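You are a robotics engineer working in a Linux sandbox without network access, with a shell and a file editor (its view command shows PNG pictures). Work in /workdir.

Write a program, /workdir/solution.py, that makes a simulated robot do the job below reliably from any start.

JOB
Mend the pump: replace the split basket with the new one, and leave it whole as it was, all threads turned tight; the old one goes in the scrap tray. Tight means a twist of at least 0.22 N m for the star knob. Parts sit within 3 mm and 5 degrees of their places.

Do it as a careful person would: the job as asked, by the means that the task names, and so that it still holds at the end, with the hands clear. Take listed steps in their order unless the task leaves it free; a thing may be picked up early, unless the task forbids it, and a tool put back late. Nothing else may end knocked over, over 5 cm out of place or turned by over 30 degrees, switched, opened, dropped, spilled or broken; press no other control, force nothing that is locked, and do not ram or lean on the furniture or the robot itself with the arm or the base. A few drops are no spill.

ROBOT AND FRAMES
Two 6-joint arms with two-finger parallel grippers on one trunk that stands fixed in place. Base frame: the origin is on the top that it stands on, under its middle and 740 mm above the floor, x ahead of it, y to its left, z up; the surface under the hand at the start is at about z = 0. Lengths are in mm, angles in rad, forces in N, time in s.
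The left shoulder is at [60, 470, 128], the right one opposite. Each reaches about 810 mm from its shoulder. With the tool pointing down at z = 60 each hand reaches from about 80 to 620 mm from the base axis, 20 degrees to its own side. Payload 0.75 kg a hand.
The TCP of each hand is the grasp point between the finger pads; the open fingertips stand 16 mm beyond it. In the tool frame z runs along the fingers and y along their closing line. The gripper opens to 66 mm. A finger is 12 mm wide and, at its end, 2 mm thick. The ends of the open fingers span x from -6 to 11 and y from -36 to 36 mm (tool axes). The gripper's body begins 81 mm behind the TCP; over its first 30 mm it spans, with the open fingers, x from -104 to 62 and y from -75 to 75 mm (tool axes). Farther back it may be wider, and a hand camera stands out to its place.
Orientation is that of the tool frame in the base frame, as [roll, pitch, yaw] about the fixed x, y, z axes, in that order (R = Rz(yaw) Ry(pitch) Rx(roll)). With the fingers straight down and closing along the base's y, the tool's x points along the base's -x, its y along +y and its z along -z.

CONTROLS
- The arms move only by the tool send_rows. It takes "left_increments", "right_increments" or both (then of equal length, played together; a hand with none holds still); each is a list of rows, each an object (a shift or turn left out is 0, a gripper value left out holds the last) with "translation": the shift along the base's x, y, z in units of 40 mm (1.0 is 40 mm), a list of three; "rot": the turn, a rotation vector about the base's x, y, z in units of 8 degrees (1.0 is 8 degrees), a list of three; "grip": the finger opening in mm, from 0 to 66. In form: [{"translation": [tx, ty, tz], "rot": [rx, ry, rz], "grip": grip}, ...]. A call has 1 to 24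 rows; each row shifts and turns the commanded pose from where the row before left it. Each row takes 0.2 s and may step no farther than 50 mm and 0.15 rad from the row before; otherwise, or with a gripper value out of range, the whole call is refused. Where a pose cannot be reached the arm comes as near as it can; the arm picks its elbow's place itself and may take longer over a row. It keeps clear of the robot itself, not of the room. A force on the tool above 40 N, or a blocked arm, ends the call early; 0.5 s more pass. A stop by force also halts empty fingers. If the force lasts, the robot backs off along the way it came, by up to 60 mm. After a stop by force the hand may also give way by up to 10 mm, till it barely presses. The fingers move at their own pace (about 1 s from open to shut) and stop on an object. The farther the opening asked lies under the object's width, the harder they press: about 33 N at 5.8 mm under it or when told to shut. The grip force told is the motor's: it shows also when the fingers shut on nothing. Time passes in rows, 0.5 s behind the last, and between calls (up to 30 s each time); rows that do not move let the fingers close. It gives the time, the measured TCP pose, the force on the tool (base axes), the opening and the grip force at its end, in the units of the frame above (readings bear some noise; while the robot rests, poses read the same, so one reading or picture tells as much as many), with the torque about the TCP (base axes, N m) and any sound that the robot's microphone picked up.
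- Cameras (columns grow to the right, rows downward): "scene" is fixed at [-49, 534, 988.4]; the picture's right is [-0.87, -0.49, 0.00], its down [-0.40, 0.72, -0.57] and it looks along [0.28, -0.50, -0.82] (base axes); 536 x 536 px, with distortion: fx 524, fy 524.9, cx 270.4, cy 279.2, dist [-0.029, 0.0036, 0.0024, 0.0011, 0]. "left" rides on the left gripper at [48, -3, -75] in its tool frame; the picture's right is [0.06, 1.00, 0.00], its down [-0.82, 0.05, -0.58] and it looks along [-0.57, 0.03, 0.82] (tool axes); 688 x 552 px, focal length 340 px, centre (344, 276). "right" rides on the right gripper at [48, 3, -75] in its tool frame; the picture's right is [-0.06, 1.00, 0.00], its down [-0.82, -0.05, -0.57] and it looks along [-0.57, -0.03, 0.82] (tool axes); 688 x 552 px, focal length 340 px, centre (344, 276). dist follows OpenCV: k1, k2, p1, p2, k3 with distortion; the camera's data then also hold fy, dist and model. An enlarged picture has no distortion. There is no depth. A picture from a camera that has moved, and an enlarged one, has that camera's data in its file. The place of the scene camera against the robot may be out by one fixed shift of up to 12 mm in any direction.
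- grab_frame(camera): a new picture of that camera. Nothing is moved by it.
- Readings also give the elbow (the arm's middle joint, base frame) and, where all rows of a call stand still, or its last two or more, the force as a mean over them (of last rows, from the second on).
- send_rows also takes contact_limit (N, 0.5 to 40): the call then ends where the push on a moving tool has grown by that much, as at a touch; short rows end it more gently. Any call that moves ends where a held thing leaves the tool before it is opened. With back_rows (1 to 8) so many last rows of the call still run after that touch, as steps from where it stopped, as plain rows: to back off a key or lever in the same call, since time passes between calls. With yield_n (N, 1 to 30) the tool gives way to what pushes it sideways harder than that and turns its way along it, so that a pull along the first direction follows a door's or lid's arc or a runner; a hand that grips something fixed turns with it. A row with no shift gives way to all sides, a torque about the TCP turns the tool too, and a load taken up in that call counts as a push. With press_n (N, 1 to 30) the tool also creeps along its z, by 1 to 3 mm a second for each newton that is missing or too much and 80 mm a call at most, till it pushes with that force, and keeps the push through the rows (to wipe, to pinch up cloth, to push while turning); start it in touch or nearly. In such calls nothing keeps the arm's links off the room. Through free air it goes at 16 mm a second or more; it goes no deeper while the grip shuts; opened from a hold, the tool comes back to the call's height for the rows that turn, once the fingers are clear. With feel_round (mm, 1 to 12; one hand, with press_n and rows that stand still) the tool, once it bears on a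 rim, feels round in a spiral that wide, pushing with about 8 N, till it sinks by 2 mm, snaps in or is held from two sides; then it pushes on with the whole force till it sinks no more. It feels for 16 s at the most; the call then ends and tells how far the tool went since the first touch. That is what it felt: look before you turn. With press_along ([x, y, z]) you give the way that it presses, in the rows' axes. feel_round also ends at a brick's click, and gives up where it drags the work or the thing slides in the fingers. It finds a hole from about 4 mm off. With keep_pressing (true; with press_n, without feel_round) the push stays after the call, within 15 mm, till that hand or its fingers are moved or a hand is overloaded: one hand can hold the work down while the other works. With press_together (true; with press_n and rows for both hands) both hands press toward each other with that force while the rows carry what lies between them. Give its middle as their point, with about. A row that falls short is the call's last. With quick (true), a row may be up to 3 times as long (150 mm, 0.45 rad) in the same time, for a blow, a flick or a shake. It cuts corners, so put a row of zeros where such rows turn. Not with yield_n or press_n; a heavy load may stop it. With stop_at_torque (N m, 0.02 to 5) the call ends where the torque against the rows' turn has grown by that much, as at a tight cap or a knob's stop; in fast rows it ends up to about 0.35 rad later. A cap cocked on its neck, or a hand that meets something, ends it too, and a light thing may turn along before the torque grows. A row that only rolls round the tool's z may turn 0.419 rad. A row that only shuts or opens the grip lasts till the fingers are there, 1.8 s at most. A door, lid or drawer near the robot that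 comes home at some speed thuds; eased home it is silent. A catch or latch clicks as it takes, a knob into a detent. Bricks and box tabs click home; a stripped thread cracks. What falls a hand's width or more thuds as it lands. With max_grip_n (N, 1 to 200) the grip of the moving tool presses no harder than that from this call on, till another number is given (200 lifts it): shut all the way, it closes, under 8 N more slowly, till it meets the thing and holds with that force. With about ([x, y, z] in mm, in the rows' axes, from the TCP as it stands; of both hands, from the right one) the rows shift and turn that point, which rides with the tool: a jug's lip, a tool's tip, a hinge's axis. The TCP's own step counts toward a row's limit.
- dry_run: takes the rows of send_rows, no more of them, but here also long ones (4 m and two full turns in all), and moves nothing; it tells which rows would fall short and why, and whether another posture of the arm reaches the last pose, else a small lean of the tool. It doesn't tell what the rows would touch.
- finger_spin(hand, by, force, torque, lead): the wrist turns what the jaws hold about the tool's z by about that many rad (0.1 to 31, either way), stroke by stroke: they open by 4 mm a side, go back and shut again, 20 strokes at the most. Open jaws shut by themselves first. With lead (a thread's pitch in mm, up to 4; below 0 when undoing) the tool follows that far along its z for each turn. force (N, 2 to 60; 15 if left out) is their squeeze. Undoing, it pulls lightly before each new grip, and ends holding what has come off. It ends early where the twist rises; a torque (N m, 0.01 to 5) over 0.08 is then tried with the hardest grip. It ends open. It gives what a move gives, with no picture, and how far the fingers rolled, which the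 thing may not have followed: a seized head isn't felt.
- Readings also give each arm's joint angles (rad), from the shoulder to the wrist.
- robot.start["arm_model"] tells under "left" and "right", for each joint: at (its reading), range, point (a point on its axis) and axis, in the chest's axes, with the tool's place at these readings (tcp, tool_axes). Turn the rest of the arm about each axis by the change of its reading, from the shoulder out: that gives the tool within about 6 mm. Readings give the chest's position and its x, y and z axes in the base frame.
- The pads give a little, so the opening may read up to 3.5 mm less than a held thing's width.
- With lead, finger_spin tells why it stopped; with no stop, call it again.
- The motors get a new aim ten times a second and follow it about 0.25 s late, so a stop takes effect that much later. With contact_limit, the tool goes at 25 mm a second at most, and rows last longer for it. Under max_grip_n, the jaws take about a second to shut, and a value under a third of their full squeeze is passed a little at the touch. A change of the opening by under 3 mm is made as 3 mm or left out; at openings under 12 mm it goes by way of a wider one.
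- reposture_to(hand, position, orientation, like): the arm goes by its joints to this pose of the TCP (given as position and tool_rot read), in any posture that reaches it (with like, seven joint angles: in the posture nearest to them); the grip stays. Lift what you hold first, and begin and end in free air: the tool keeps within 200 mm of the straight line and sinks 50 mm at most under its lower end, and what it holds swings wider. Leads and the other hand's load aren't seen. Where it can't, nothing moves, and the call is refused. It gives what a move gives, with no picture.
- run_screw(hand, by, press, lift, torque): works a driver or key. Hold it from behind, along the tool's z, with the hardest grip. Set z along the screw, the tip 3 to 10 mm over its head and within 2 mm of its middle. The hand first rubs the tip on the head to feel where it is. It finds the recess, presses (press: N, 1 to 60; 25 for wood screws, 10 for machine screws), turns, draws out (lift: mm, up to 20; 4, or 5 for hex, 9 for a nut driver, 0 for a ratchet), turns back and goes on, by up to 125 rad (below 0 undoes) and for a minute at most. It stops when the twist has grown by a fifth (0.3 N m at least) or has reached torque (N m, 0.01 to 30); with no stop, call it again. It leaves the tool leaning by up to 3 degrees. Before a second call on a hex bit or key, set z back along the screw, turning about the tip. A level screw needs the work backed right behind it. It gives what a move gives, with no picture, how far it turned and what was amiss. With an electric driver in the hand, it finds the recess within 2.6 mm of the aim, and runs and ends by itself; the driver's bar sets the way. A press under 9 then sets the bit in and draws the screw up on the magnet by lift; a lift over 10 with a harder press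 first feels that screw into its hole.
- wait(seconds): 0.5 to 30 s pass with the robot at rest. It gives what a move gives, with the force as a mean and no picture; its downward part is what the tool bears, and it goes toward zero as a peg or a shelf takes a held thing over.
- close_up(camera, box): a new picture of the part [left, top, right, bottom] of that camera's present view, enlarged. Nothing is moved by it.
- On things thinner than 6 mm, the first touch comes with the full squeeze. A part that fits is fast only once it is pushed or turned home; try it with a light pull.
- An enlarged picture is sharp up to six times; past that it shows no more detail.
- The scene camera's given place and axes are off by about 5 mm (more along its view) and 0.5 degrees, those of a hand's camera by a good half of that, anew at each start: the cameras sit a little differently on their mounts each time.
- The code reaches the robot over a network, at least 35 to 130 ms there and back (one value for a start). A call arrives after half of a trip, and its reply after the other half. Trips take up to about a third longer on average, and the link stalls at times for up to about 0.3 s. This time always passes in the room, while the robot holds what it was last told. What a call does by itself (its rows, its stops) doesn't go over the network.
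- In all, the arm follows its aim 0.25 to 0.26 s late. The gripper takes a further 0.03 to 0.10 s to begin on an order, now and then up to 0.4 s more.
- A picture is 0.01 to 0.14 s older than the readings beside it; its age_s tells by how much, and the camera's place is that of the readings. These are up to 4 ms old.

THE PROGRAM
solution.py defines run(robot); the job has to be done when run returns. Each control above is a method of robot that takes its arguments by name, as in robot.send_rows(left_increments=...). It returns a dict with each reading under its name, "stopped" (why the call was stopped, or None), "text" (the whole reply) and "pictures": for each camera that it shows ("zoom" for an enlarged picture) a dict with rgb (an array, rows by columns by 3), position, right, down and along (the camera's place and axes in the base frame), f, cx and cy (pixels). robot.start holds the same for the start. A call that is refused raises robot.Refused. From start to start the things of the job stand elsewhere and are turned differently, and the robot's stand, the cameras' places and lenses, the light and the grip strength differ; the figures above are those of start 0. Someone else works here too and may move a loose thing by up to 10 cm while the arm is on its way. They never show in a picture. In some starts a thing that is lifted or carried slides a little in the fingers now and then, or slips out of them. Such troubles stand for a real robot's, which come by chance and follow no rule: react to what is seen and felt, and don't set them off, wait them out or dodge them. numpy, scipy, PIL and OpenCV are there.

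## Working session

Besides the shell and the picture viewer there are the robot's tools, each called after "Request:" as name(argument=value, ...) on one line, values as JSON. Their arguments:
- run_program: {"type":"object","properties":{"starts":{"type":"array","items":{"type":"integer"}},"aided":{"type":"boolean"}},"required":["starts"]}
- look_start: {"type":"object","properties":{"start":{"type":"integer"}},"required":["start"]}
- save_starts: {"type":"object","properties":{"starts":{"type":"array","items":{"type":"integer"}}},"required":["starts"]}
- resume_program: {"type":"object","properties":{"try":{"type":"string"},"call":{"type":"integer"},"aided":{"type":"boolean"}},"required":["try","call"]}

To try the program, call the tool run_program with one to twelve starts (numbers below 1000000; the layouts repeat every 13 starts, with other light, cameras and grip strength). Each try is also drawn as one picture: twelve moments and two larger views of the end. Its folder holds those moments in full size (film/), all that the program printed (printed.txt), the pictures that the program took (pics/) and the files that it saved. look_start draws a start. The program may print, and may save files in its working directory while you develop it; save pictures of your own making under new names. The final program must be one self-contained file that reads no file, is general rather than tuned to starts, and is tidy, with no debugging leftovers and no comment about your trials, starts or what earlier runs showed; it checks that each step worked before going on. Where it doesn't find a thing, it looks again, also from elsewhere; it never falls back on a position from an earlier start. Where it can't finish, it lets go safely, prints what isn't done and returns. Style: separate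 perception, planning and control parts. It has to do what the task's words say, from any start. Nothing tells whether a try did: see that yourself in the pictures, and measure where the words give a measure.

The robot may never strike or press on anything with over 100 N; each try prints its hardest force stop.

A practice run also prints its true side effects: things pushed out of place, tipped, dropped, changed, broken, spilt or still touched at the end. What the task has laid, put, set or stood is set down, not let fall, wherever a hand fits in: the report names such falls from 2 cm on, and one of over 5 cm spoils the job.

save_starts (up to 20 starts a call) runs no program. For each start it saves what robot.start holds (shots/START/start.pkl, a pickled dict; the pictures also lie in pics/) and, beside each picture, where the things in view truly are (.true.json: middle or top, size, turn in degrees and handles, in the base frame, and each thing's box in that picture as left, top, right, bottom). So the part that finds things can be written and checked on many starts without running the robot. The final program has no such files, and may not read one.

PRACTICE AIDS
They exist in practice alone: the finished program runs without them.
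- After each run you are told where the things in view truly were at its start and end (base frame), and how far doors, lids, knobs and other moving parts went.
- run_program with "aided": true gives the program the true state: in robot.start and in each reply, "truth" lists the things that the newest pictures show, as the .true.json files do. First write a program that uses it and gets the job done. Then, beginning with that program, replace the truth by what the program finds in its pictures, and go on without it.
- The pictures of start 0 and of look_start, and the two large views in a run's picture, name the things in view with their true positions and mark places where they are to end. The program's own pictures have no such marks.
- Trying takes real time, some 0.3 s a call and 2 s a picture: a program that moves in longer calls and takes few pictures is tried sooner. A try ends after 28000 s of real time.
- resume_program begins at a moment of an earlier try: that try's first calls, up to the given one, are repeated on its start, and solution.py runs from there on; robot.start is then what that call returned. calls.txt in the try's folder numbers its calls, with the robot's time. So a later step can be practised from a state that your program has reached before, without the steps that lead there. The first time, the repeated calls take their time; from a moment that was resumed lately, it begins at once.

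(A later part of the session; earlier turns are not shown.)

```bash
cd /workdir; cat src/e_hand.py src/e_scan.py src/f_error.py src/f_world.py src/g_kin.py
```

```text
def finger_shape(opening):
    """The outline of the two fingers as the hand camera sees it, in the tool frame."""
    shape = Shape()
    for s in (-1, 1):
        near, far, root, back, heel = finger_corners(opening, s)[:5]
        shape += line(near, far, (0, -s, 0), DARK, 1.0) + line(far, root, (0, -s, 0), DARK, 2.0)
        shape += line(back, heel, (1, 0, 1), DARK, 1.5)
    return shape


def finger_corners(opening, side):
    corners = np.array([[8.05, 0.05, 16.1], [-1.4, -0.15, 15.5], [-19.7, 5.0, -35.0],
                        [8.05, 2.05, 16.1], [15.6, 17.0, -20.0], [20.5, 26.7, -43.3],
                        [-29.0, 7.5, -60.0], [19.5, 12.0, -32.0], [19.5, 70.0, -32.0], [-29.0, 70.0, -60.0]])
    return (corners + (0, opening / 2, 0)) * (1, side, 1)


def mask_fingers(view, tool, opening):
    """Block the parts of a hand camera's view that its own fingers cover."""
    for side in (-1, 1):
        pixels = view.project(transform(tool, finger_corners(opening, side)))[0]
        for corners in ([3, 0, 1, 6, 9, 5], [7, 8, 9, 6]):
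            cv2.fillPoly(view.blocked, [np.round(pixels[corners]).astype(np.int32)], 1)
    view.blocked = cv2.dilate(view.blocked, np.ones((9, 9), np.uint8))


def camera_mount(pictures, given):
    """How a camera truly sits on its hand, from pictures of the wide open fingers before different grounds."""
    view = View(dict(pictures[0], rgb=np.max([picture["rgb"] for picture in pictures], axis=0)), given)
    shape = finger_shape(OPEN)
    guesses = [guess for depth in range(-14, 15, 2) for guess in best_shifts(view, shape, pose(depth * given[:3, 2]), 54, keep=1)]
    fit = fit_shape(view, shape, np.eye(4), spread(3, 3, 3, 0.3, 0.3, 0.3), reach=6, start=max(guesses, key=lambda guess: guess[0])[1])
    return inverse(fit.frame) @ given if fit.is_good(0.7) else None


# =============================================================================
# Perception: searching a wide area, and the free parts of the table
# =============================================================================


SHOULDERS = ((60, 470), (60, -470))


def level_grid(centre, half, step, z):
    """Points on a level square; rows run along y, columns along x."""
    marks = np.arange(-round(half / step), round(half / step) + 1) * step
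    x, y = np.meshgrid(centre[0] + marks, centre[1] + marks)
    return np.stack([x, y, np.full_like(x, z)], -1)


def level_slopes(view, grid, step):
    """The slopes of the picture's layers along x and y over a grid; 0 where it is not in view."""
    pixels, depth = view.project(grid)
    seen = view.shows(grid)
    stride = step * view.focal[0] / np.median(depth[seen]) if seen.any() else 1.0
    layers = view.sample(cv2.GaussianBlur(view.layers, (0, 0), max(0.3, 0.4 * stride)), pixels)
    layers = cv2.GaussianBlur(layers, (0, 0), 0.8)
    return [np.gradient(layers, axis=axis) * seen[..., None] for axis in (1, 0)]


def scan(view, shape, period, centre, half, keep=5):
    """The likeliest upright frames of shape, on the level of centre and up to half mm from it."""
    radius = np.linalg.norm(shape.edges[:, :2], axis=1).max()
    step = max(radius / 60, 1.2 * length(centre - view.eye) / view.focal[0], 1.2)
    border, size = round(radius / step) + 2, 2 * round(half / step) + 1
    slopes, answers = {}, {}

    def answer(z, cue, sector):
        if z not in slopes:
            slopes[z] = level_slopes(view, level_grid(centre, (size // 2 + border) * step, step, centre[2] + z), step)
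        if (z, cue, sector) not in answers:
            (along_x, along_y), c, s = slopes[z], math.cos(sector * TURN / 16), math.sin(sector * TURN / 16)
            across, along = contrast(c * along_x + s * along_y, cue), contrast(c * along_y - s * along_x, cue)
            answers[z, cue, sector] = np.clip(across - 0.7 * np.abs(along), -0.03, 0.03 if cue == ANY else 0.08)
        return answers[z, cue, sector]

    yaws = np.linspace(0, period, max(1, math.ceil(period * radius / step / 3)), endpoint=False)
    scores = np.zeros((len(yaws), size, size), np.float32)
    for score, yaw in zip(scores, yaws):
        edges = shape.edges[in_sight(shape, shape.edges, transform(inverse(upright(*centre, yaw)), view.eye))]
        edges = Shape(edges[::1 + len(edges) // 130]).placed(upright(0, 0, 0, yaw)).edges
        for edge in edges:
            column, row = border + np.round(edge[:2] / step).astype(int)
            sector = round(bearing(edge[6:8]) / TURN * 16) % 16
            score += answer(round(edge[2]), int(edge[9]), sector)[row:row + size, column:column + size] / len(edges)
    frames, places = [], level_grid(centre, half, step, centre[2])
    for _ in range(keep):
        turn, row, column = np.unravel_index(np.argmax(scores), scores.shape)
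        frames.append(upright(*places[row, column], yaws[turn]))
        alike = np.abs(wrap(yaws - yaws[turn], period or TURN)) * radius < 50
        scores[alike, max(0, row - 5):row + 6, max(0, column - 5):column + 6] = -1
    return frames


def candidates(view, shape, period, centre, half, taken=(), others=()):
    """Fits of an upright shape in an area, away from the taken frames, best first."""
    frames = [frame for frame in scan(view, shape, period, centre, half)
              if all(length((frame - other)[:2, 3]) > 35 for other in taken)]
    fits = [search_shape(view, shape, frame, spread(6, 6, 6, 1, 1, 3), None, others, 9) for frame in frames]
    return sorted(fits, key=lambda fit: -fit.support * min(fit.count, 60))


def followed(view, shape, period, frame, taken, others):
    """Where a thing has been moved to; frame itself, unless the view clearly shows it gone and nearby."""
    fit = search_shape(view, shape, frame, spread(6, 6, 3, 0.3, 0.3, 2), None, others, 9)
    if fit.is_good(0.0, 28) and not fit.is_good(0.5):
        for fit in candidates(view, shape, period, frame[:3, 3], 130, taken, others)[:1]:
            if fit.is_good(0.65):
                return levelled(fit.frame, frame[2, 3])
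    return frame


class Table:
    """A map of the table top that has been seen to be bare, and of the wide areas in which anything may stand."""

    CENTRE, HALF, STEP = (200.0, 0.0), 640, 4.0
    TALLEST = 275.0     # of the things that may stand there

    def __init__(self):
        self.grid = level_grid(self.CENTRE, self.HALF, self.STEP, 0.0)
        self.bare = np.zeros(self.grid.shape[:2], bool)
        self.votes, self.depth = np.zeros(self.bare.shape), np.zeros(self.bare.shape)
        self.from_unknown = np.full(self.bare.shape, -1e3)

    def depths(self, area):
        return cv2.distanceTransform(area.astype(np.uint8), cv2.DIST_L2, 5) * self.STEP

    def observe(self, view, weight, known, things):
        """Add the even surface round and between the known things on the table, unless things hide it."""
        seen = view.shows(self.grid) & (np.linalg.norm(self.grid - view.eye, axis=-1) < 1.9 * view.eye[2])
        seen[seen] = ~things.hides(view.eye, self.grid[seen], -8.0)
        rgb = cv2.medianBlur(view.sample(view.rgb, view.project(self.grid)[0]), 5)
        red, green, blue = cv2.split(np.log(cv2.GaussianBlur(rgb.astype(np.float32), (0, 0), 1.0) + 15))
        colour = np.stack([(red + green + blue) / 3, 4 * (red - green), 4 * (green - blue)], -1)
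        even = seen & (np.linalg.norm(np.gradient(colour, axis=(0, 1)), axis=(0, -1)) < 0.055)
        feet = np.vstack([known.skin()[:, :2], SHOULDERS])
        sure = self.bare | ((self.grid[..., :2] > feet.min(0)) & (self.grid[..., :2] < feet.max(0))).all(-1)
        near, bare = sure | (known.gap(self.grid) < 60), np.zeros_like(even)
        for sample in self.patches(even, sure, 500):
            unlike = np.linalg.norm(colour - np.median(colour[sample & sure], axis=0), axis=-1)
            bare |= np.any([bare] + self.patches(even & (unlike < 0.45), near & (unlike < 0.25), 30), axis=0)
        self.votes += np.where(bare, 1.0, np.where(even, -0.25, -0.7) * seen) * weight
        self.bare = cv2.morphologyEx((self.votes > 0).astype(np.uint8), cv2.MORPH_CLOSE, np.ones((5, 5))) > 0
        self.bare[[0, -1]] = self.bare[:, [0, -1]] = False
        self.depth = self.depths(self.bare)
        unknown = ~self.bare & (things.gap(self.grid + UP * 10) > 10)
        unknown &= self.depths(self.depths(unknown) < 70) < 95
        self.from_unknown = self.depths(~unknown) - self.depths(unknown)

    @staticmethod
    def patches(area, seeds, least):
        """The connected parts of an area that hold at least so many of the seeds."""
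        labels = cv2.connectedComponents(cv2.morphologyEx(area.astype(np.uint8), cv2.MORPH_OPEN, np.ones((5, 5))), connectivity=4)[1]
        return [labels == label for label in np.flatnonzero(np.bincount(labels[seeds]) >= least) if label > 0]

    def rule_out(self, point):
        """Take a place that has turned out to be of no use off the map."""
        self.bare &= np.linalg.norm((self.grid - point)[..., :2], axis=-1) > 45
        self.depth = self.depths(self.bare)

    def cells(self, points):
        index = np.clip(np.round((points[..., :2] - self.grid[0, 0, :2]) / self.STEP).astype(int), 0, len(self.depth) - 1)
        return index[..., 1], index[..., 0]

    def room(self, points):
        """How far points lie inside the bare parts."""
        return self.depth[self.cells(points)]

    def clearance(self, points):
        """How far points lie beside or over whatever may stand in the unknown areas."""
        return np.maximum(self.from_unknown[self.cells(points)], points[..., 2] - self.TALLEST)

# =============================================================================
# Perception: where a hand truly is
# =============================================================================


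class HandError:
    """Learns how far the true tool pose lies from the one the motors read.

    A Gaussian process over the joint angles: joint offsets, sag under the arm's own
    weight and under a load, a shift of the whole frame, and a small local remainder.
    """

    def __init__(self, chain):
        self.chain = chain
        self.postures, self.bases = [], np.zeros((0, 30))
        self.errors, self.weights, self.gram = np.zeros(0), np.zeros(0), np.zeros((0, 0))

    def basis(self, q, load):
        tool, jacobian, weight = self.chain.tool(q), self.chain.jacobian(q), self.chain.burden(q)
        frame = np.eye(6)
        frame[:3, 3:] = np.cross(np.eye(3), tool[:3, 3] - self.chain.shoulder).T
        own = np.kron(np.eye(2), tool[:3, :3])
        return np.hstack([jacobian * 1.6 * DEG,
                          jacobian * weight * [0, 1 / 700, 1 / 400, 1 / 100, 1 / 100, 0] * 0.6 * DEG,
                          jacobian * -jacobian[2] * load / 2000 * 0.5 * DEG,
                          frame * [5, 5, 2, 0.2 * DEG, 0.2 * DEG, 0.5 * DEG],
                          own * [0.7, 0.7, 0.7, 0.3 * DEG, 0.3 * DEG, 0.3 * DEG]])

    def local(self, q, postures):
        distance = (((q - np.reshape(postures, (-1, 6))) / [0.3, 0.3, 0.4, 0.5, 0.4, 1.0]) ** 2).sum(1)
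        return np.kron(np.exp(-0.5 * distance), spread(0.8, 0.8, 0.8, 0.2, 0.2, 0.2))

    def covariances(self, q, load):
        """Of the error at q with itself and with the errors that have been seen."""
        basis = self.basis(q, load)
        return basis @ basis.T + self.local(q, q), basis @ self.bases.T + self.local(q, self.postures)

    def at(self, q, load):
        """The error at q, as a nudge about the TCP."""
        return self.covariances(q, load)[1] @ self.weights

    def doubt(self, q, load):
        own, shared = self.covariances(q, load)
        return own - shared @ np.linalg.solve(self.gram, shared.T)

    def learn(self, q, load, error, noise):
        own, shared = self.covariances(q, load)
        self.gram = np.block([[self.gram, shared.T], [shared, own + noise]])
        self.postures.append(q)
        self.bases = np.vstack([self.bases, self.basis(q, load)])
        self.errors = np.r_[self.errors, error]
        self.weights = np.linalg.solve(self.gram, self.errors)


# =============================================================================
# Perception: what is where
# =============================================================================

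ROBOT = (cylinder(55, 0, 80) + joined(cylinder(32, z, z + 80, (-0.3 * (z - 20), 0)) for z in range(80, 720, 80))
         + joined(cylinder(102, 0, 20, (x, y)) + cylinder(68, 0, 170, (x, y)) + box((-140, y - 45, 0), (0, y + 45, 75))
                  for x, y in SHOULDERS))


class World:
    """The pump, the loose parts and the table, in the base frame."""

    def __init__(self):
        self.pump = None
        self.table = Table()
        self.knobs = [Part("star knob", STAR_KNOB, upright(0, y, KNOB_Z)) for y in (STUD_Y, -STUD_Y)]
        self.bar = Part("clamp bar", CLAMP_BAR, upright(0, 0, BAR_Z, TURN / 4))
        self.lid = Part("strainer lid", STRAINER_LID, upright(0, 0, LID_Z))
        self.old = Part("split basket", STRAINER_BASKET, upright(0, 0, BASKET_Z))
        self.new = Part("new basket", STRAINER_BASKET, self.old.seat)
        self.tray = Part("scrap tray", SCRAP_TRAY)
        self.parts = self.knobs + [self.bar, self.lid, self.old, self.new, self.tray]
        for part in self.knobs + [self.bar, self.lid, self.old]:
            part.mount = part.seat

    def frame_of(self, part):
        return part.frame if part.mount is None else self.pump @ part.mount

    def twins(self, part):
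        """The frames of the other parts that look like a part."""
        frames = [self.frame_of(other) for other in self.parts if other.kind is part.kind and other is not part]
        return [frame for frame in frames if frame is not None]

    def pump_shape(self, but=None):
        """The pump with the parts that show on it, in its own frame."""
        shut = self.lid.mount is not None
        shown = [part for part in self.parts if part.mount is not None and part is not but
                 and not (shut and part.kind is STRAINER_BASKET)]
        return joined([PUMP] + [OPEN_POT] * (not shut) + [part.kind.shape.placed(part.mount) for part in shown])

    def loose(self, but=()):
        """The things that stand on the table."""
        return joined(part.kind.shape.placed(part.frame) for part in self.parts if part.frame is not None and part not in but)

    def things(self, *but):
        """Everything that stands about, but for the given parts."""
        pump = [] if self.pump is None else [self.pump_shape(but[0] if but else None).placed(self.pump)]
        return joined(pump + [self.loose(but)])

    def taken(self, part):
        """What leaves no room for a part on the table: the other things and the places kept for them; the baskets take turns."""
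        others = [other for other in self.parts if other is not part and {other.kind, part.kind} != {STRAINER_BASKET}]
        return joined([self.things(part), ROBOT] + [other.kind.shape.placed(other.berth) for other in others if other.berth is not None])

# =============================================================================
# Planning: what an arm can reach
# =============================================================================

DOWN = np.diag([-1.0, 1.0, -1.0])
OPEN = 66.0


def turn_y(angle):
    c, s = math.cos(angle), math.sin(angle)
    return np.array([[c, 0, s], [0, 1, 0], [-s, 0, c]])


def turn_z(angle):
    c, s = math.cos(angle), math.sin(angle)
    return np.array([[c, -s, 0], [s, c, 0], [0, 0, 1]])


def pointing(heading, tilt):
    """Tool axes with the fingers leaning from straight down toward heading, closing across it."""
    return turn_z(heading) @ turn_y(-tilt) @ DOWN


class Chain:
    """One arm's links.  Angles: waist, shoulder, elbow bend, forearm roll, wrist bend, wrist roll."""

    def __init__(self, start, side):
        model = start["arm_model"][side]
        points = np.array(model["point"]) + start["chest position"]
        tcp = np.array(model["tcp"]) + start["chest position"]
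        self.shoulder = points[1]
        self.upper, self.fore, self.hand = (length(points[3] - points[1]), length(points[5] - points[3]),
                                            length(tcp - points[5]))
        used = [0, 1, 3, 4, 5, 6]
        zero = self.angles(pose(tcp, Rotation.from_matrix(np.array(model["tool_axes"]).T).as_matrix()))
        zero = (zero - np.array(model["at"])[used]) * [0, 1, 1, 0, 1, 0]
        self.low, self.high = np.array(model["range"])[used].T + zero

    def wrist_offset(self, tool):
        return tool[:3, 3] - self.hand * tool[:3, 2] - self.shoulder

    def angles(self, tool):
        offset = self.wrist_offset(tool)
        span = min(length(offset), self.upper + self.fore - 1.2)
        bend = math.acos(max(-1.0, (span ** 2 - self.upper ** 2 - self.fore ** 2) / (2 * self.upper * self.fore)))
        shoulder = (math.atan2(math.hypot(offset[0], offset[1]), offset[2])
                    - math.atan2(self.fore * math.sin(bend), self.upper + self.fore * math.cos(bend)))
        rest = (turn_z(bearing(offset)) @ turn_y(shoulder + bend)).T @ tool[:3, :3]
        return np.array([bearing(offset), shoulder, bend, math.atan2(rest[1, 2], rest[0, 2]),
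                         math.acos(np.clip(rest[2, 2], -1, 1)), math.atan2(rest[2, 1], -rest[2, 0])])

    def links(self, q):
        """Joint axes, points on them, and the tool's pose."""
        waist = turn_z(q[0])
        fore = waist @ turn_y(q[1] + q[2])
        rolled = fore @ turn_z(q[3])
        axes = rolled @ turn_y(q[4]) @ turn_z(q[5])
        elbow = self.shoulder + self.upper * (waist @ turn_y(q[1]))[:, 2]
        wrist = elbow + self.fore * fore[:, 2]
        return (np.array([UP, waist[:, 1], waist[:, 1], fore[:, 2], rolled[:, 1], axes[:, 2]]),
                np.array([self.shoulder, self.shoulder, elbow, wrist, wrist, wrist]),
                pose(wrist + self.hand * axes[:, 2], axes))

    def tool(self, q):
        return self.links(q)[2]

    def jacobian(self, q):
        axes, points, tool = self.links(q)
        return np.vstack([np.cross(axes, tool[:3, 3] - points).T, axes.T])

    def allowed(self, q):
        """The nearest angles that are safely inside the joints' ranges."""
        return np.clip(q, np.maximum(self.low + 0.015, [-4, -4, 0.12, -4, -4, -4]), self.high - 0.015)

    def burden(self, q):
        """A measure of the torque that the arm's own weight puts on each joint."""
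        axes, points, tool = self.links(q)
        masses = (points[1:4] + [points[2], points[3], tool[:3, 3]]) / 2
        levers = [(masses[first:] - point).sum(0) for first, point in zip((3, 0, 1, 2, 2, 3), points)]
        return (np.cross(levers, -UP) * axes).sum(1)

    def ease(self, tool):
        """How well a pose is within reach: 1 is comfortable, below 0 is out of reach."""
        q = self.angles(tool)
        span = length(self.wrist_offset(tool))
        return min(1.0, (self.upper + self.fore - 4 - span) / 30, (span - 220) / 60, (q[4] - 0.35) / 0.3,
                   (min((q - self.low).min(), (self.high - q).min()) - 0.08) / 0.15)
```

```bash
cd /workdir; cat src/h_plan.py src/n_scout.py
```

```text
# =============================================================================
# Planning: holds, places and routes.  A hold is a part's pose in the tool's frame.
# =============================================================================

APPROACH = 35.0     # the straight way into a grasp, along the fingers
MARGIN = 25.0       # what the hand keeps clear of things by, where it can
LEAST_GAP = 10.0
LEAST_EASE = 0.3
LEAST_SWING = 45 * DEG
ANYWHERE, SEAT, TRAY_PLACE = "table", "seat", "tray"


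def hand_points(opening):
    """Points on the fingers, the gripper's body and the wrist, in the tool's frame."""
    shape = box((-30, -75, -125), (30, 75, -81)) + box((-104, -35, -135), (70, 35, -81)) + cylinder(42, -230, -125)
    shape += box((35, -25, -81), (70, 25, -62))
    for low_x, high_x, thick, low_z, high_z in ((-6, 11, 4, 4, 16), (-15, 16, 17, -20, 4), (-29, 21, 36, -81, -20)):
        shape += box((low_x, opening / 2, low_z), (high_x, opening / 2 + thick, high_z))
        shape += box((low_x, -opening / 2 - thick, low_z), (high_x, -opening / 2, high_z))
    return shape.skin(26)


def opening_for(kind):
    return kind.width + 17


def pad_of(kind):
    """The point of the tool that takes a part's handle; a knob's is on the wrist's axis."""
    return np.array([0.0 if kind is STAR_KNOB else 2.5, 0.0, kind.depth])


def grasp_of(kind, frame, axes):
    """The tool pose, with these axes, that takes a part at frame by its handle."""
    return pose(transform(frame, UP * kind.handle) - axes @ pad_of(kind), axes)


def hold_for(kind, heading, tilt):
    return inverse(grasp_of(kind, np.eye(4), pointing(heading, tilt)))


def backed(tool, distance=APPROACH):
    return shifted(tool, -distance * tool[:3, 2])


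def level_axes(tool):
    """Upright axes with y under the fingers' closing line."""
    return turn_z(bearing(tool[:3, 1]) - TURN / 4)


def hangs_straight(axes):
    return -axes[2, 2] > math.cos(3 * DEG)


def lift_for(part, on_pump):
    """How far a part goes straight up from its place before it is free."""
    if not on_pump:
        return 60.0 if part.kind is STRAINER_BASKET else 40.0
    return (RIM_Z + 28 if part.kind is STRAINER_BASKET else STUD_TOP + 13) - part.seat[2, 3]


@dataclass
class Carry:
    """A way to take a part: with which arm, how held, and whether it first goes to a spot on the table."""
    cost: float
    side: str
    hold: np.ndarray
    relay: np.ndarray = None


class Planner:
    def __init__(self, world, chains):
        self.world, self.chains = world, chains
        self.hands = {kind: hand_points(opening_for(kind)) for kind in (STAR_KNOB, CLAMP_BAR, STRAINER_LID, STRAINER_BASKET)}

    # --- single poses ---

    def rest_pose(self, side, swing=0.0, radius=240.0):
        """Up and out of the way, swung by so much toward the middle."""
        shoulder = self.chains[side].shoulder
        heading = -math.copysign(swing, shoulder[1])
        return pose(shoulder * (1, 1, 0) + turn_z(heading) @ (radius, 0, 345), pointing(heading, 5 * DEG))

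    def look_poses(self, side, point, distance):
        """Poses from which the hand's camera sees point clear of the fingers, from about that far if it can."""
        chain, things = self.chains[side], self.world.things()
        heading, obstacles, hand = bearing(point - chain.shoulder), things + ROBOT, hand_points(OPEN)
        for farther in (0, 50, 100, 160, -50):
            sight = np.array([48, 0, -75]) + (distance + farther) * np.array([-math.sin(15 * DEG), 0, math.cos(15 * DEG)])
            for tilt in range(0, 61, 5):
                axes = pointing(heading, tilt * DEG)
                tool = pose(point - axes @ sight, axes)
                points = transform(tool, hand)
                if chain.ease(tool) > 0.6 and min(obstacles.gap(points).min(), self.world.table.clearance(points).min()) > MARGIN:
                    yield tool
                    break

    def raised(self, side, tool, rise):
        """The tool pose so much higher, leaning outward as far as its reach demands, or None."""
        chain = self.chains[side]
        axis = np.cross(tool[:3, 3] - chain.shoulder, UP)
        for lean in range(0, 31, 5):
            higher = nudge(np.r_[UP * rise, axis / length(axis) * lean * DEG], tool[:3, 3]) @ tool
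            if chain.ease(higher) > LEAST_EASE:
                return higher
        return None

    def swing(self, side, frame, axes):
        """How far the tool can turn either way, from these axes, about a knob on its stud."""
        if hangs_straight(axes):
            return 2.6
        top = levelled(frame, KNOB_Z + THREAD)
        for turn in range(80, 0, -5):
            if all(self.chains[side].ease(grasp_of(STAR_KNOB, top, turn_z(s * turn * DEG) @ axes)) > 0.55 for s in (-1, 1)):
                return turn * DEG
        return 0.0

    # --- holds and places ---

    def strain(self, side, part, frame, hold, on_pump, obstacles):
        """How awkward it is to have a part so held at frame; None where it can't be done, with less to spare once it is held."""
        chain, tool, held = self.chains[side], frame @ inverse(hold), self.world.frame_of(part) is None
        ease = min(chain.ease(t) for t in (tool, shifted(tool, UP * lift_for(part, on_pump)), backed(tool)))
        if ease < (0 if held else LEAST_EASE):
            return None
        if on_pump and part.kind is STAR_KNOB and not held and self.swing(side, frame, tool[:3, :3]) < LEAST_SWING:
            return None
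        points = transform(tool, self.hands[part.kind])
        body = points[self.hands[part.kind][:, 2] < -30]
        gap = min(obstacles.gap(points).min(), body[:, 2].min(), PUMP.gap(transform(inverse(self.world.pump), body)).min())
        if gap < (4 if held else LEAST_GAP):
            return None
        q = chain.angles(tool)
        return (14 * (1 - ease) + 3 * abs(q[5]) + 6 * abs(q[3]) + max(0.0, MARGIN - gap)
                + 0.3 * max(0.0, -self.world.table.clearance(points).min()))

    def obstacles_for(self, part, on_pump):
        """What the whole hand has to keep clear of at a part; on the pump, the fingertips may come near that."""
        return ROBOT + (self.world.loose([part]) if on_pump else self.world.things(part))

    def holds(self, side, part, frame, on_pump):
        """The holds in which an arm can take a part at frame, as (cost, hold), best first."""
        kind, obstacles = part.kind, self.obstacles_for(part, on_pump)
        outward = bearing(frame[:3, 3] - self.chains[side].shoulder) - yaw_of(frame)
        turns = (0,) if kind is STAR_KNOB and on_pump else (0, -30, 30, -60, 60, -90, 90)
        found = []
        for heading in (0.0, math.pi) if kind.flat else [outward + turn * DEG for turn in turns]:
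            for tilt in range(0, 41, 2 if kind is STAR_KNOB and on_pump else 4):
                hold = hold_for(kind, heading, tilt * DEG)
                strain = self.strain(side, part, frame, hold, on_pump, obstacles)
                if strain is not None:
                    found.append((strain + tilt * (2 if kind is STAR_KNOB else 0.7), hold))
        return sorted(found, key=lambda option: option[0])

    def facing(self, side, position, hold, turns):
        """Frames at position in which the hand points outward, but for the turns (degrees)."""
        outward = bearing(position - self.chains[side].shoulder) - bearing(-hold[0, :3])
        return [upright(*position, outward + turn * DEG) for turn in turns]

    def spots(self, side, part):
        """Bare places on the table for a part, as (cost, position), best first."""
        world, radius = self.world, np.abs(part.kind.shape.edges[:, :2]).max()
        reach = 0.5 * radius if part.kind is CLAMP_BAR else radius
        places = world.table.grid[::5, ::5].reshape(-1, 3)
        room = np.minimum(world.table.room(places), world.taken(part).gap(places + UP * 10) - 15) - reach
        out = np.linalg.norm((places - self.chains[side].shoulder)[:, :2], axis=1)
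        excess = [(70 - room) / 2.5, (120 - places[:, 0]) / 8, (np.abs(places[:, 1]) - 430) / 12,
                  (130 - ROBOT.gap(places + UP * 150)) / 4]
        cost = np.abs(out - 360) / 12 + np.linalg.norm(places - world.pump[:3, 3], axis=1) / 60 + np.maximum(excess, 0).sum(0)
        order = [i for i in np.argsort(cost) if room[i] > 14 and 190 < out[i] < 640]
        return [(cost[i], places[i]) for i in order]

    def with_room(self, part, frames):
        """Those of the frames at which a part stands on bare table, clear of everything else."""
        skin = part.kind.shape.skin() * (1, 1, 0)
        points = np.array([transform(frame, skin) for frame in frames])
        free = (self.world.table.room(points).min(1) > 12) & (self.world.taken(part).gap(points + UP * 10).min(1) > 28)
        return [frame for frame, is_free in zip(frames, free) if is_free]

    def places(self, side, part, hold, goal):
        """Where a held part can go, as (cost, frame), best first."""
        world, kind = self.world, part.kind
        obstacles = self.obstacles_for(part, goal == SEAT)
        if goal == SEAT:
            seat = world.pump @ part.seat
            if kind is STAR_KNOB:
                groups = [[(0.0, frame) for frame in self.facing(side, seat[:3, 3], hold, (0,))]]
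            else:
                turns = (0, 180) if kind.flat else range(0, 360, 30)
                groups = [[(0.0 if turn == 0 else 4.0 if kind.flat else 25.0, seat @ upright(0, 0, 0, turn * DEG)) for turn in turns]]
        elif goal == TRAY_PLACE:
            groups = [[(abs(x) + abs(y), frame) for x in (0, -12, 12) for y in (0, -12, 12) for frame in
                       self.facing(side, transform(world.tray.frame, (x, y, TRAY_FLOOR)), hold, range(-90, 91, 30))]]
        else:
            if world.old.mount is not None:
                obstacles += BASKET.placed(world.tray.frame)
            spots = ([] if part.berth is None else [(0.0, part.berth[:3, 3])]) + self.spots(side, part)[:150]
            groups = ([(cost, frame) for frame in self.with_room(part, self.facing(side, spot, hold, range(-90, 91, 30)))]
                      for cost, spot in spots)
        found = []
        for group in groups:
            strains = [(cost, frame, self.strain(side, part, frame, hold, goal == SEAT, obstacles)) for cost, frame in group]
            found += [(cost + strain, frame) for cost, frame, strain in strains if strain is not None]
            if len(found) > 25:
                break
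        return sorted(found, key=lambda option: option[0])

    def direct(self, part, frame, on_pump, goal, sides):
        """The best way to bring a part from frame to goal in one hold, or None."""
        best = None
        for side in sides:
            for cost, hold in self.holds(side, part, frame, on_pump)[:2 if goal == ANYWHERE else None]:
                if best is not None and cost >= best.cost:
                    break
                places = self.places(side, part, hold, goal)
                if places:
                    total = cost + places[0][0] * (0.5 if goal == ANYWHERE else 1.0)
                    if best is None or total < best.cost:
                        best = Carry(total, side, hold)
        return best

    def carry(self, part, goal):
        """The best way to bring a part to goal, by way of a spot on the table where need be, or None."""
        frame, on_pump = self.world.frame_of(part), part.mount is not None
        best = self.direct(part, frame, on_pump, goal, self.chains)
        if goal == ANYWHERE or (best is not None and best.cost < 55):
            return best
        for second in self.chains:
            onward = self.direct(part, self.world.pump @ part.seat if goal == SEAT else self.world.tray.frame, goal == SEAT, goal, [second])
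            if onward is None:
                continue
            for first in self.chains:
                relay = self.relay(part, frame, on_pump, first, second, goal)
                if relay is not None and (best is None or relay.cost < best.cost):
                    best = relay
        return best

    def relay(self, part, frame, on_pump, first, second, goal):
        """A spot to which one arm can bring a part and from which the second can take it to goal, or None."""
        holds, obstacles = self.holds(first, part, frame, on_pump)[:8], self.obstacles_for(part, False)
        shoulders = [self.chains[side].shoulder for side in (first, second)]
        spots = sorted(self.spots(first, part), key=lambda s: s[0] / 4 + max(length(s[1] - p) for p in shoulders) / 10)
        for _, spot in spots[:40 if holds else 0]:
            for place in self.with_room(part, [upright(*spot, turn * DEG) for turn in range(0, 360, 30)]):
                strains = [(cost, hold, self.strain(first, part, place, hold, False, obstacles)) for cost, hold in holds]
                ways = [(cost + strain, hold) for cost, hold, strain in strains if strain is not None]
                onward = self.direct(part, place, False, goal, [second]) if ways else None
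                if onward is not None:
                    cost, hold = min(ways, key=lambda way: way[0])
                    return Carry(30 + max(cost, onward.cost), first, hold, place)
        return None

    def keep_berths(self):
        """Keep places on the table for the baskets that change hands and for the parts that come off; tells whether all got one."""
        world = self.world
        for part in world.parts:
            part.berth = None
        for part, goal in [(world.old, TRAY_PLACE), (world.new, SEAT)] + [(part, ANYWHERE) for part in [world.lid, world.bar] + world.knobs]:
            way = self.carry(part, goal)
            if way is None:
                return False
            part.berth = self.places(way.side, part, way.hold, goal)[0][1] if goal == ANYWHERE else way.relay
        return True

    # --- routes ---

    def route(self, side, start, goal, points, obstacles):
        """Tool poses between which the arm can go by its joints from start to goal, or None.

        points are those of the hand and its load, in the tool's frame.
        """
        chain = self.chains[side]

        def gaps(q):
            """From the known things and from the unknown areas; and where the tool is."""
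            _, joints, tool = chain.links(q)
            cloud = transform(tool, points)
            forearm = np.linspace(joints[2], joints[3], 7)
            known = min(obstacles.gap(cloud).min(), obstacles.gap(forearm).min() - 40, cloud[:, 2].min() + 8)
            return np.array([known, self.world.table.clearance(cloud).min()]), tool[:3, 3]

        nodes = [start, goal]
        for end in (start, goal):
            nodes += [self.raised(side, end, rise) for rise in (40, 90, 150, 220, 300) if end[2, 3] + rise < 520]
            for rise in (0, 70):
                nodes += [self.raised(side, shifted(end, turn_z(turn * DEG) @ (100, 0, 0)), rise) for turn in range(0, 360, 45)]
        nodes = [node for node in nodes if node is not None]
        postures = np.array([chain.angles(node) for node in nodes])
        ends = [gaps(q) for q in postures[:2]]

        def toll(q):
            """What it costs to pass through a posture that comes near things."""
            room, place = gaps(q)
            near_ends = [at_end - (1.5, 20) + np.array([0.3, 0.15]) * length(place - end) for at_end, end in ends]
            due = np.min([(MARGIN, 10)] + near_ends, axis=0)
            return np.inf if room[0] < min(due[0], LEAST_GAP) else np.maximum(due - room, 0) @ (300, 15)

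        lengths = np.linalg.norm((postures[:, None] - postures) * [400, 450, 350, 100, 150, 30], axis=-1) + 60
        costs, checked = lengths + [toll(q) for q in postures], set()
        while True:
            before = dijkstra(costs, indices=0, return_predecessors=True)[1]
            if before[1] < 0:
                return None
            order = [1]
            while order[0] != 0:
                order.insert(0, before[order[0]])
            legs = [leg for leg in zip(order, order[1:]) if leg not in checked]
            if not legs:
                return [nodes[i] for i in order[1:]]
            a, b = legs[0]
            costs[a, b] += max(map(toll, np.linspace(postures[a], postures[b], 3 + int(lengths[a, b] / 22))[1:-1]))
            checked.add((a, b))


# =============================================================================
# Control: finding things
# =============================================================================


class Scout:
    """Finds things: any camera may guess where one is, a hand's camera makes sure."""

    MIDDLE = np.array([200.0, 0.0, 0.0])

    def __init__(self, robot, world, hands):
        self.robot, self.world, self.hands = robot, world, hands
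        self.shift = np.zeros(3)    # of the scene camera from its given place
        self.hand = None            # the one at work

    def engage(self, side):
        """A hand, once the other one is out of its way."""
        for other in self.hands.values():
            if other.side != side:
                other.rest()
        self.hand = self.hands[side]
        return self.hand

    def nearest(self, point):
        return min(self.hands, key=lambda side: length(point - self.hands[side].arm.chain.shoulder))

    def overview(self):
        """A new picture from the scene camera, with the arms masked out."""
        view = View(self.robot.grab_frame(camera="scene")["pictures"]["scene"])
        view.frame = shifted(view.frame, self.shift)
        for hand in self.hands.values():
            _, joints, tool = hand.arm.chain.links(hand.arm.q)
            view.block(joints[1:3], 45)
            view.block(joints[2:4], 45)
            view.block(transform(tool, hand.points()))
        return view

    def views(self, near):
        """Pictures to search in, each with the middle and half the side of the area that it is good for."""
        if near is not None:
            with suppress(Mishap):
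                yield self.engage(self.nearest(near)).look_at(near * (1, 1, 0), 400), near * (1, 1, 0), 160
        for hand in self.hands.values():
            hand.rest()
        yield self.overview(), self.MIDDLE, 520
        for swing in (40, 0, 75):
            for side in self.hands:
                hand = self.engage(side)
                hand.rest(swing * DEG)
                view = hand.view()
                yield view, (view.eye + 350 * view.frame[:3, 2]) * (1, 1, 0), 300
            yield self.overview(), self.MIDDLE, 520

    def guesses(self, shape, period, near, taken=()):
        """Frames at which a shape seems to stand, away from the taken ones, as long as there are views."""
        for view, centre, half in self.views(near):
            for fit in candidates(view, shape, period, centre, half, taken)[:2]:
                if fit.is_good(0.35, 16):
                    yield levelled(fit.frame, 0.0)

    def find_pump(self, side=None):
        """Make sure of the pump's place, with the given hand if the pump is still there."""
        world = self.world
        if side is not None:
            hand = self.engage(side)
            if hand.see_pump(hand.look_at(transform(world.pump, UP * 200), 260), (NUDGED, MOVED)):
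                return
        for guess in self.guesses(world.pump_shape(), TURN, None if side is None else world.pump[:3, 3]):
            hand = self.engage(self.nearest(guess[:3, 3]))
            with suppress(Mishap):
                if hand.see_pump(hand.look_at(transform(guess, UP * 200), 290), (GUESSED,), guess):
                    return
        raise Failure("the pump is nowhere to be seen")

    def find(self, part, side=None):
        """Make sure of the place of a part on the table."""
        def shows(side, guess, drift):
            hand, top = self.engage(side), part.kind.shape.edges[:, 2].max()
            with suppress(Mishap):
                return hand.see_loose(hand.look_at(transform(guess, UP * top), 280), part, drift, guess)

        if part.frame is not None:
            part.trail = part.frame[:3, 3]
            if shows(side or self.nearest(part.trail), part.frame, MOVED):
                return
        for guess in self.guesses(part.kind.shape, part.kind.period, part.trail, self.world.twins(part)):
            if shows(self.nearest(guess[:3, 3]), guess, GUESSED):
                return
        raise Failure(f"the {part.name} is nowhere to be seen")

    def sees_on_pump(self, part, mount):
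        """Look for a part near a place on the pump; tells whether it is there."""
        world, hand = self.world, self.hand
        part.mount = None
        view = hand.look_at(transform(world.pump @ mount, UP * part.kind.handle), 200)
        hand.see_pump(view, (NUDGED, MOVED))
        part.mount = mount
        if not hand.see_mount(view, part, spread(3, 3, 4, 3, 3, 4)):
            part.mount = None
        return part.mount is not None

    def track(self, part):
        """Find out where a part is after a mishap."""
        world, mount = self.world, part.seat if part.mount is None else part.mount
        seat = (world.pump @ mount)[:3, 3]
        if part.frame is None and (part.mount is not None or length((part.trail - seat)[:2]) < 80):
            part.mount, part.trail = None, seat
            self.find_pump(self.hand.side)
            if self.sees_on_pump(part, mount):
                return
        self.find(part)

    def review(self):
        """Follow, from the scene camera, things that have been moved; tells whether there were any."""
        world, view = self.world, self.overview()
        before = [world.pump] + [part.frame for part in world.parts]
        world.pump = followed(view, world.pump_shape(), TURN, world.pump, (), [(world.loose(), np.eye(4))])
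        for part in world.parts:
            if part.frame is not None:
                part.frame = followed(view, part.kind.shape, part.kind.period, part.frame, world.twins(part),
                                      [(world.things(part), np.eye(4))])
        return any(then is not now for then, now in zip(before, [world.pump] + [part.frame for part in world.parts]))

    @staticmethod
    def calibrate(hand):
        for swing in (20, 0, 50):
            hand.rest(swing * DEG)
            if hand.arm.calibrate():
                return
        raise Failure(f"the {hand.side} camera does not show its fingers")

    def survey(self):
        """Find the pump, the new basket and the tray."""
        world = self.world
        for side in self.hands:
            self.calibrate(self.engage(side))
        self.find_pump()
        self.find_pump(max(self.hands, key=lambda side: side != self.nearest(world.pump[:3, 3])))
        for hand in self.hands.values():
            hand.rest()
        view = self.overview()
        fit = search_shape(view, world.pump_shape(), world.pump, spread(20, 20, 0.1, 0.01, 0.01, 0.01), radius=24)
        if fit.is_good(0.4):
            self.shift = (world.pump - fit.frame)[:3, 3]
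        self.find(world.new)
        self.find(world.tray)

    def map_table(self, swings):
        """Add what the cameras show of the bare table, with each arm swung in by these angles (degrees)."""
        world = self.world
        for side in self.hands:
            hand = self.engage(side)
            for swing in swings:
                hand.rest(swing * DEG)
                for view, weight in ((self.overview(), 0.3), (hand.view(), 1.0)):
                    world.table.observe(view, weight, world.things(), world.things() + ROBOT)
```

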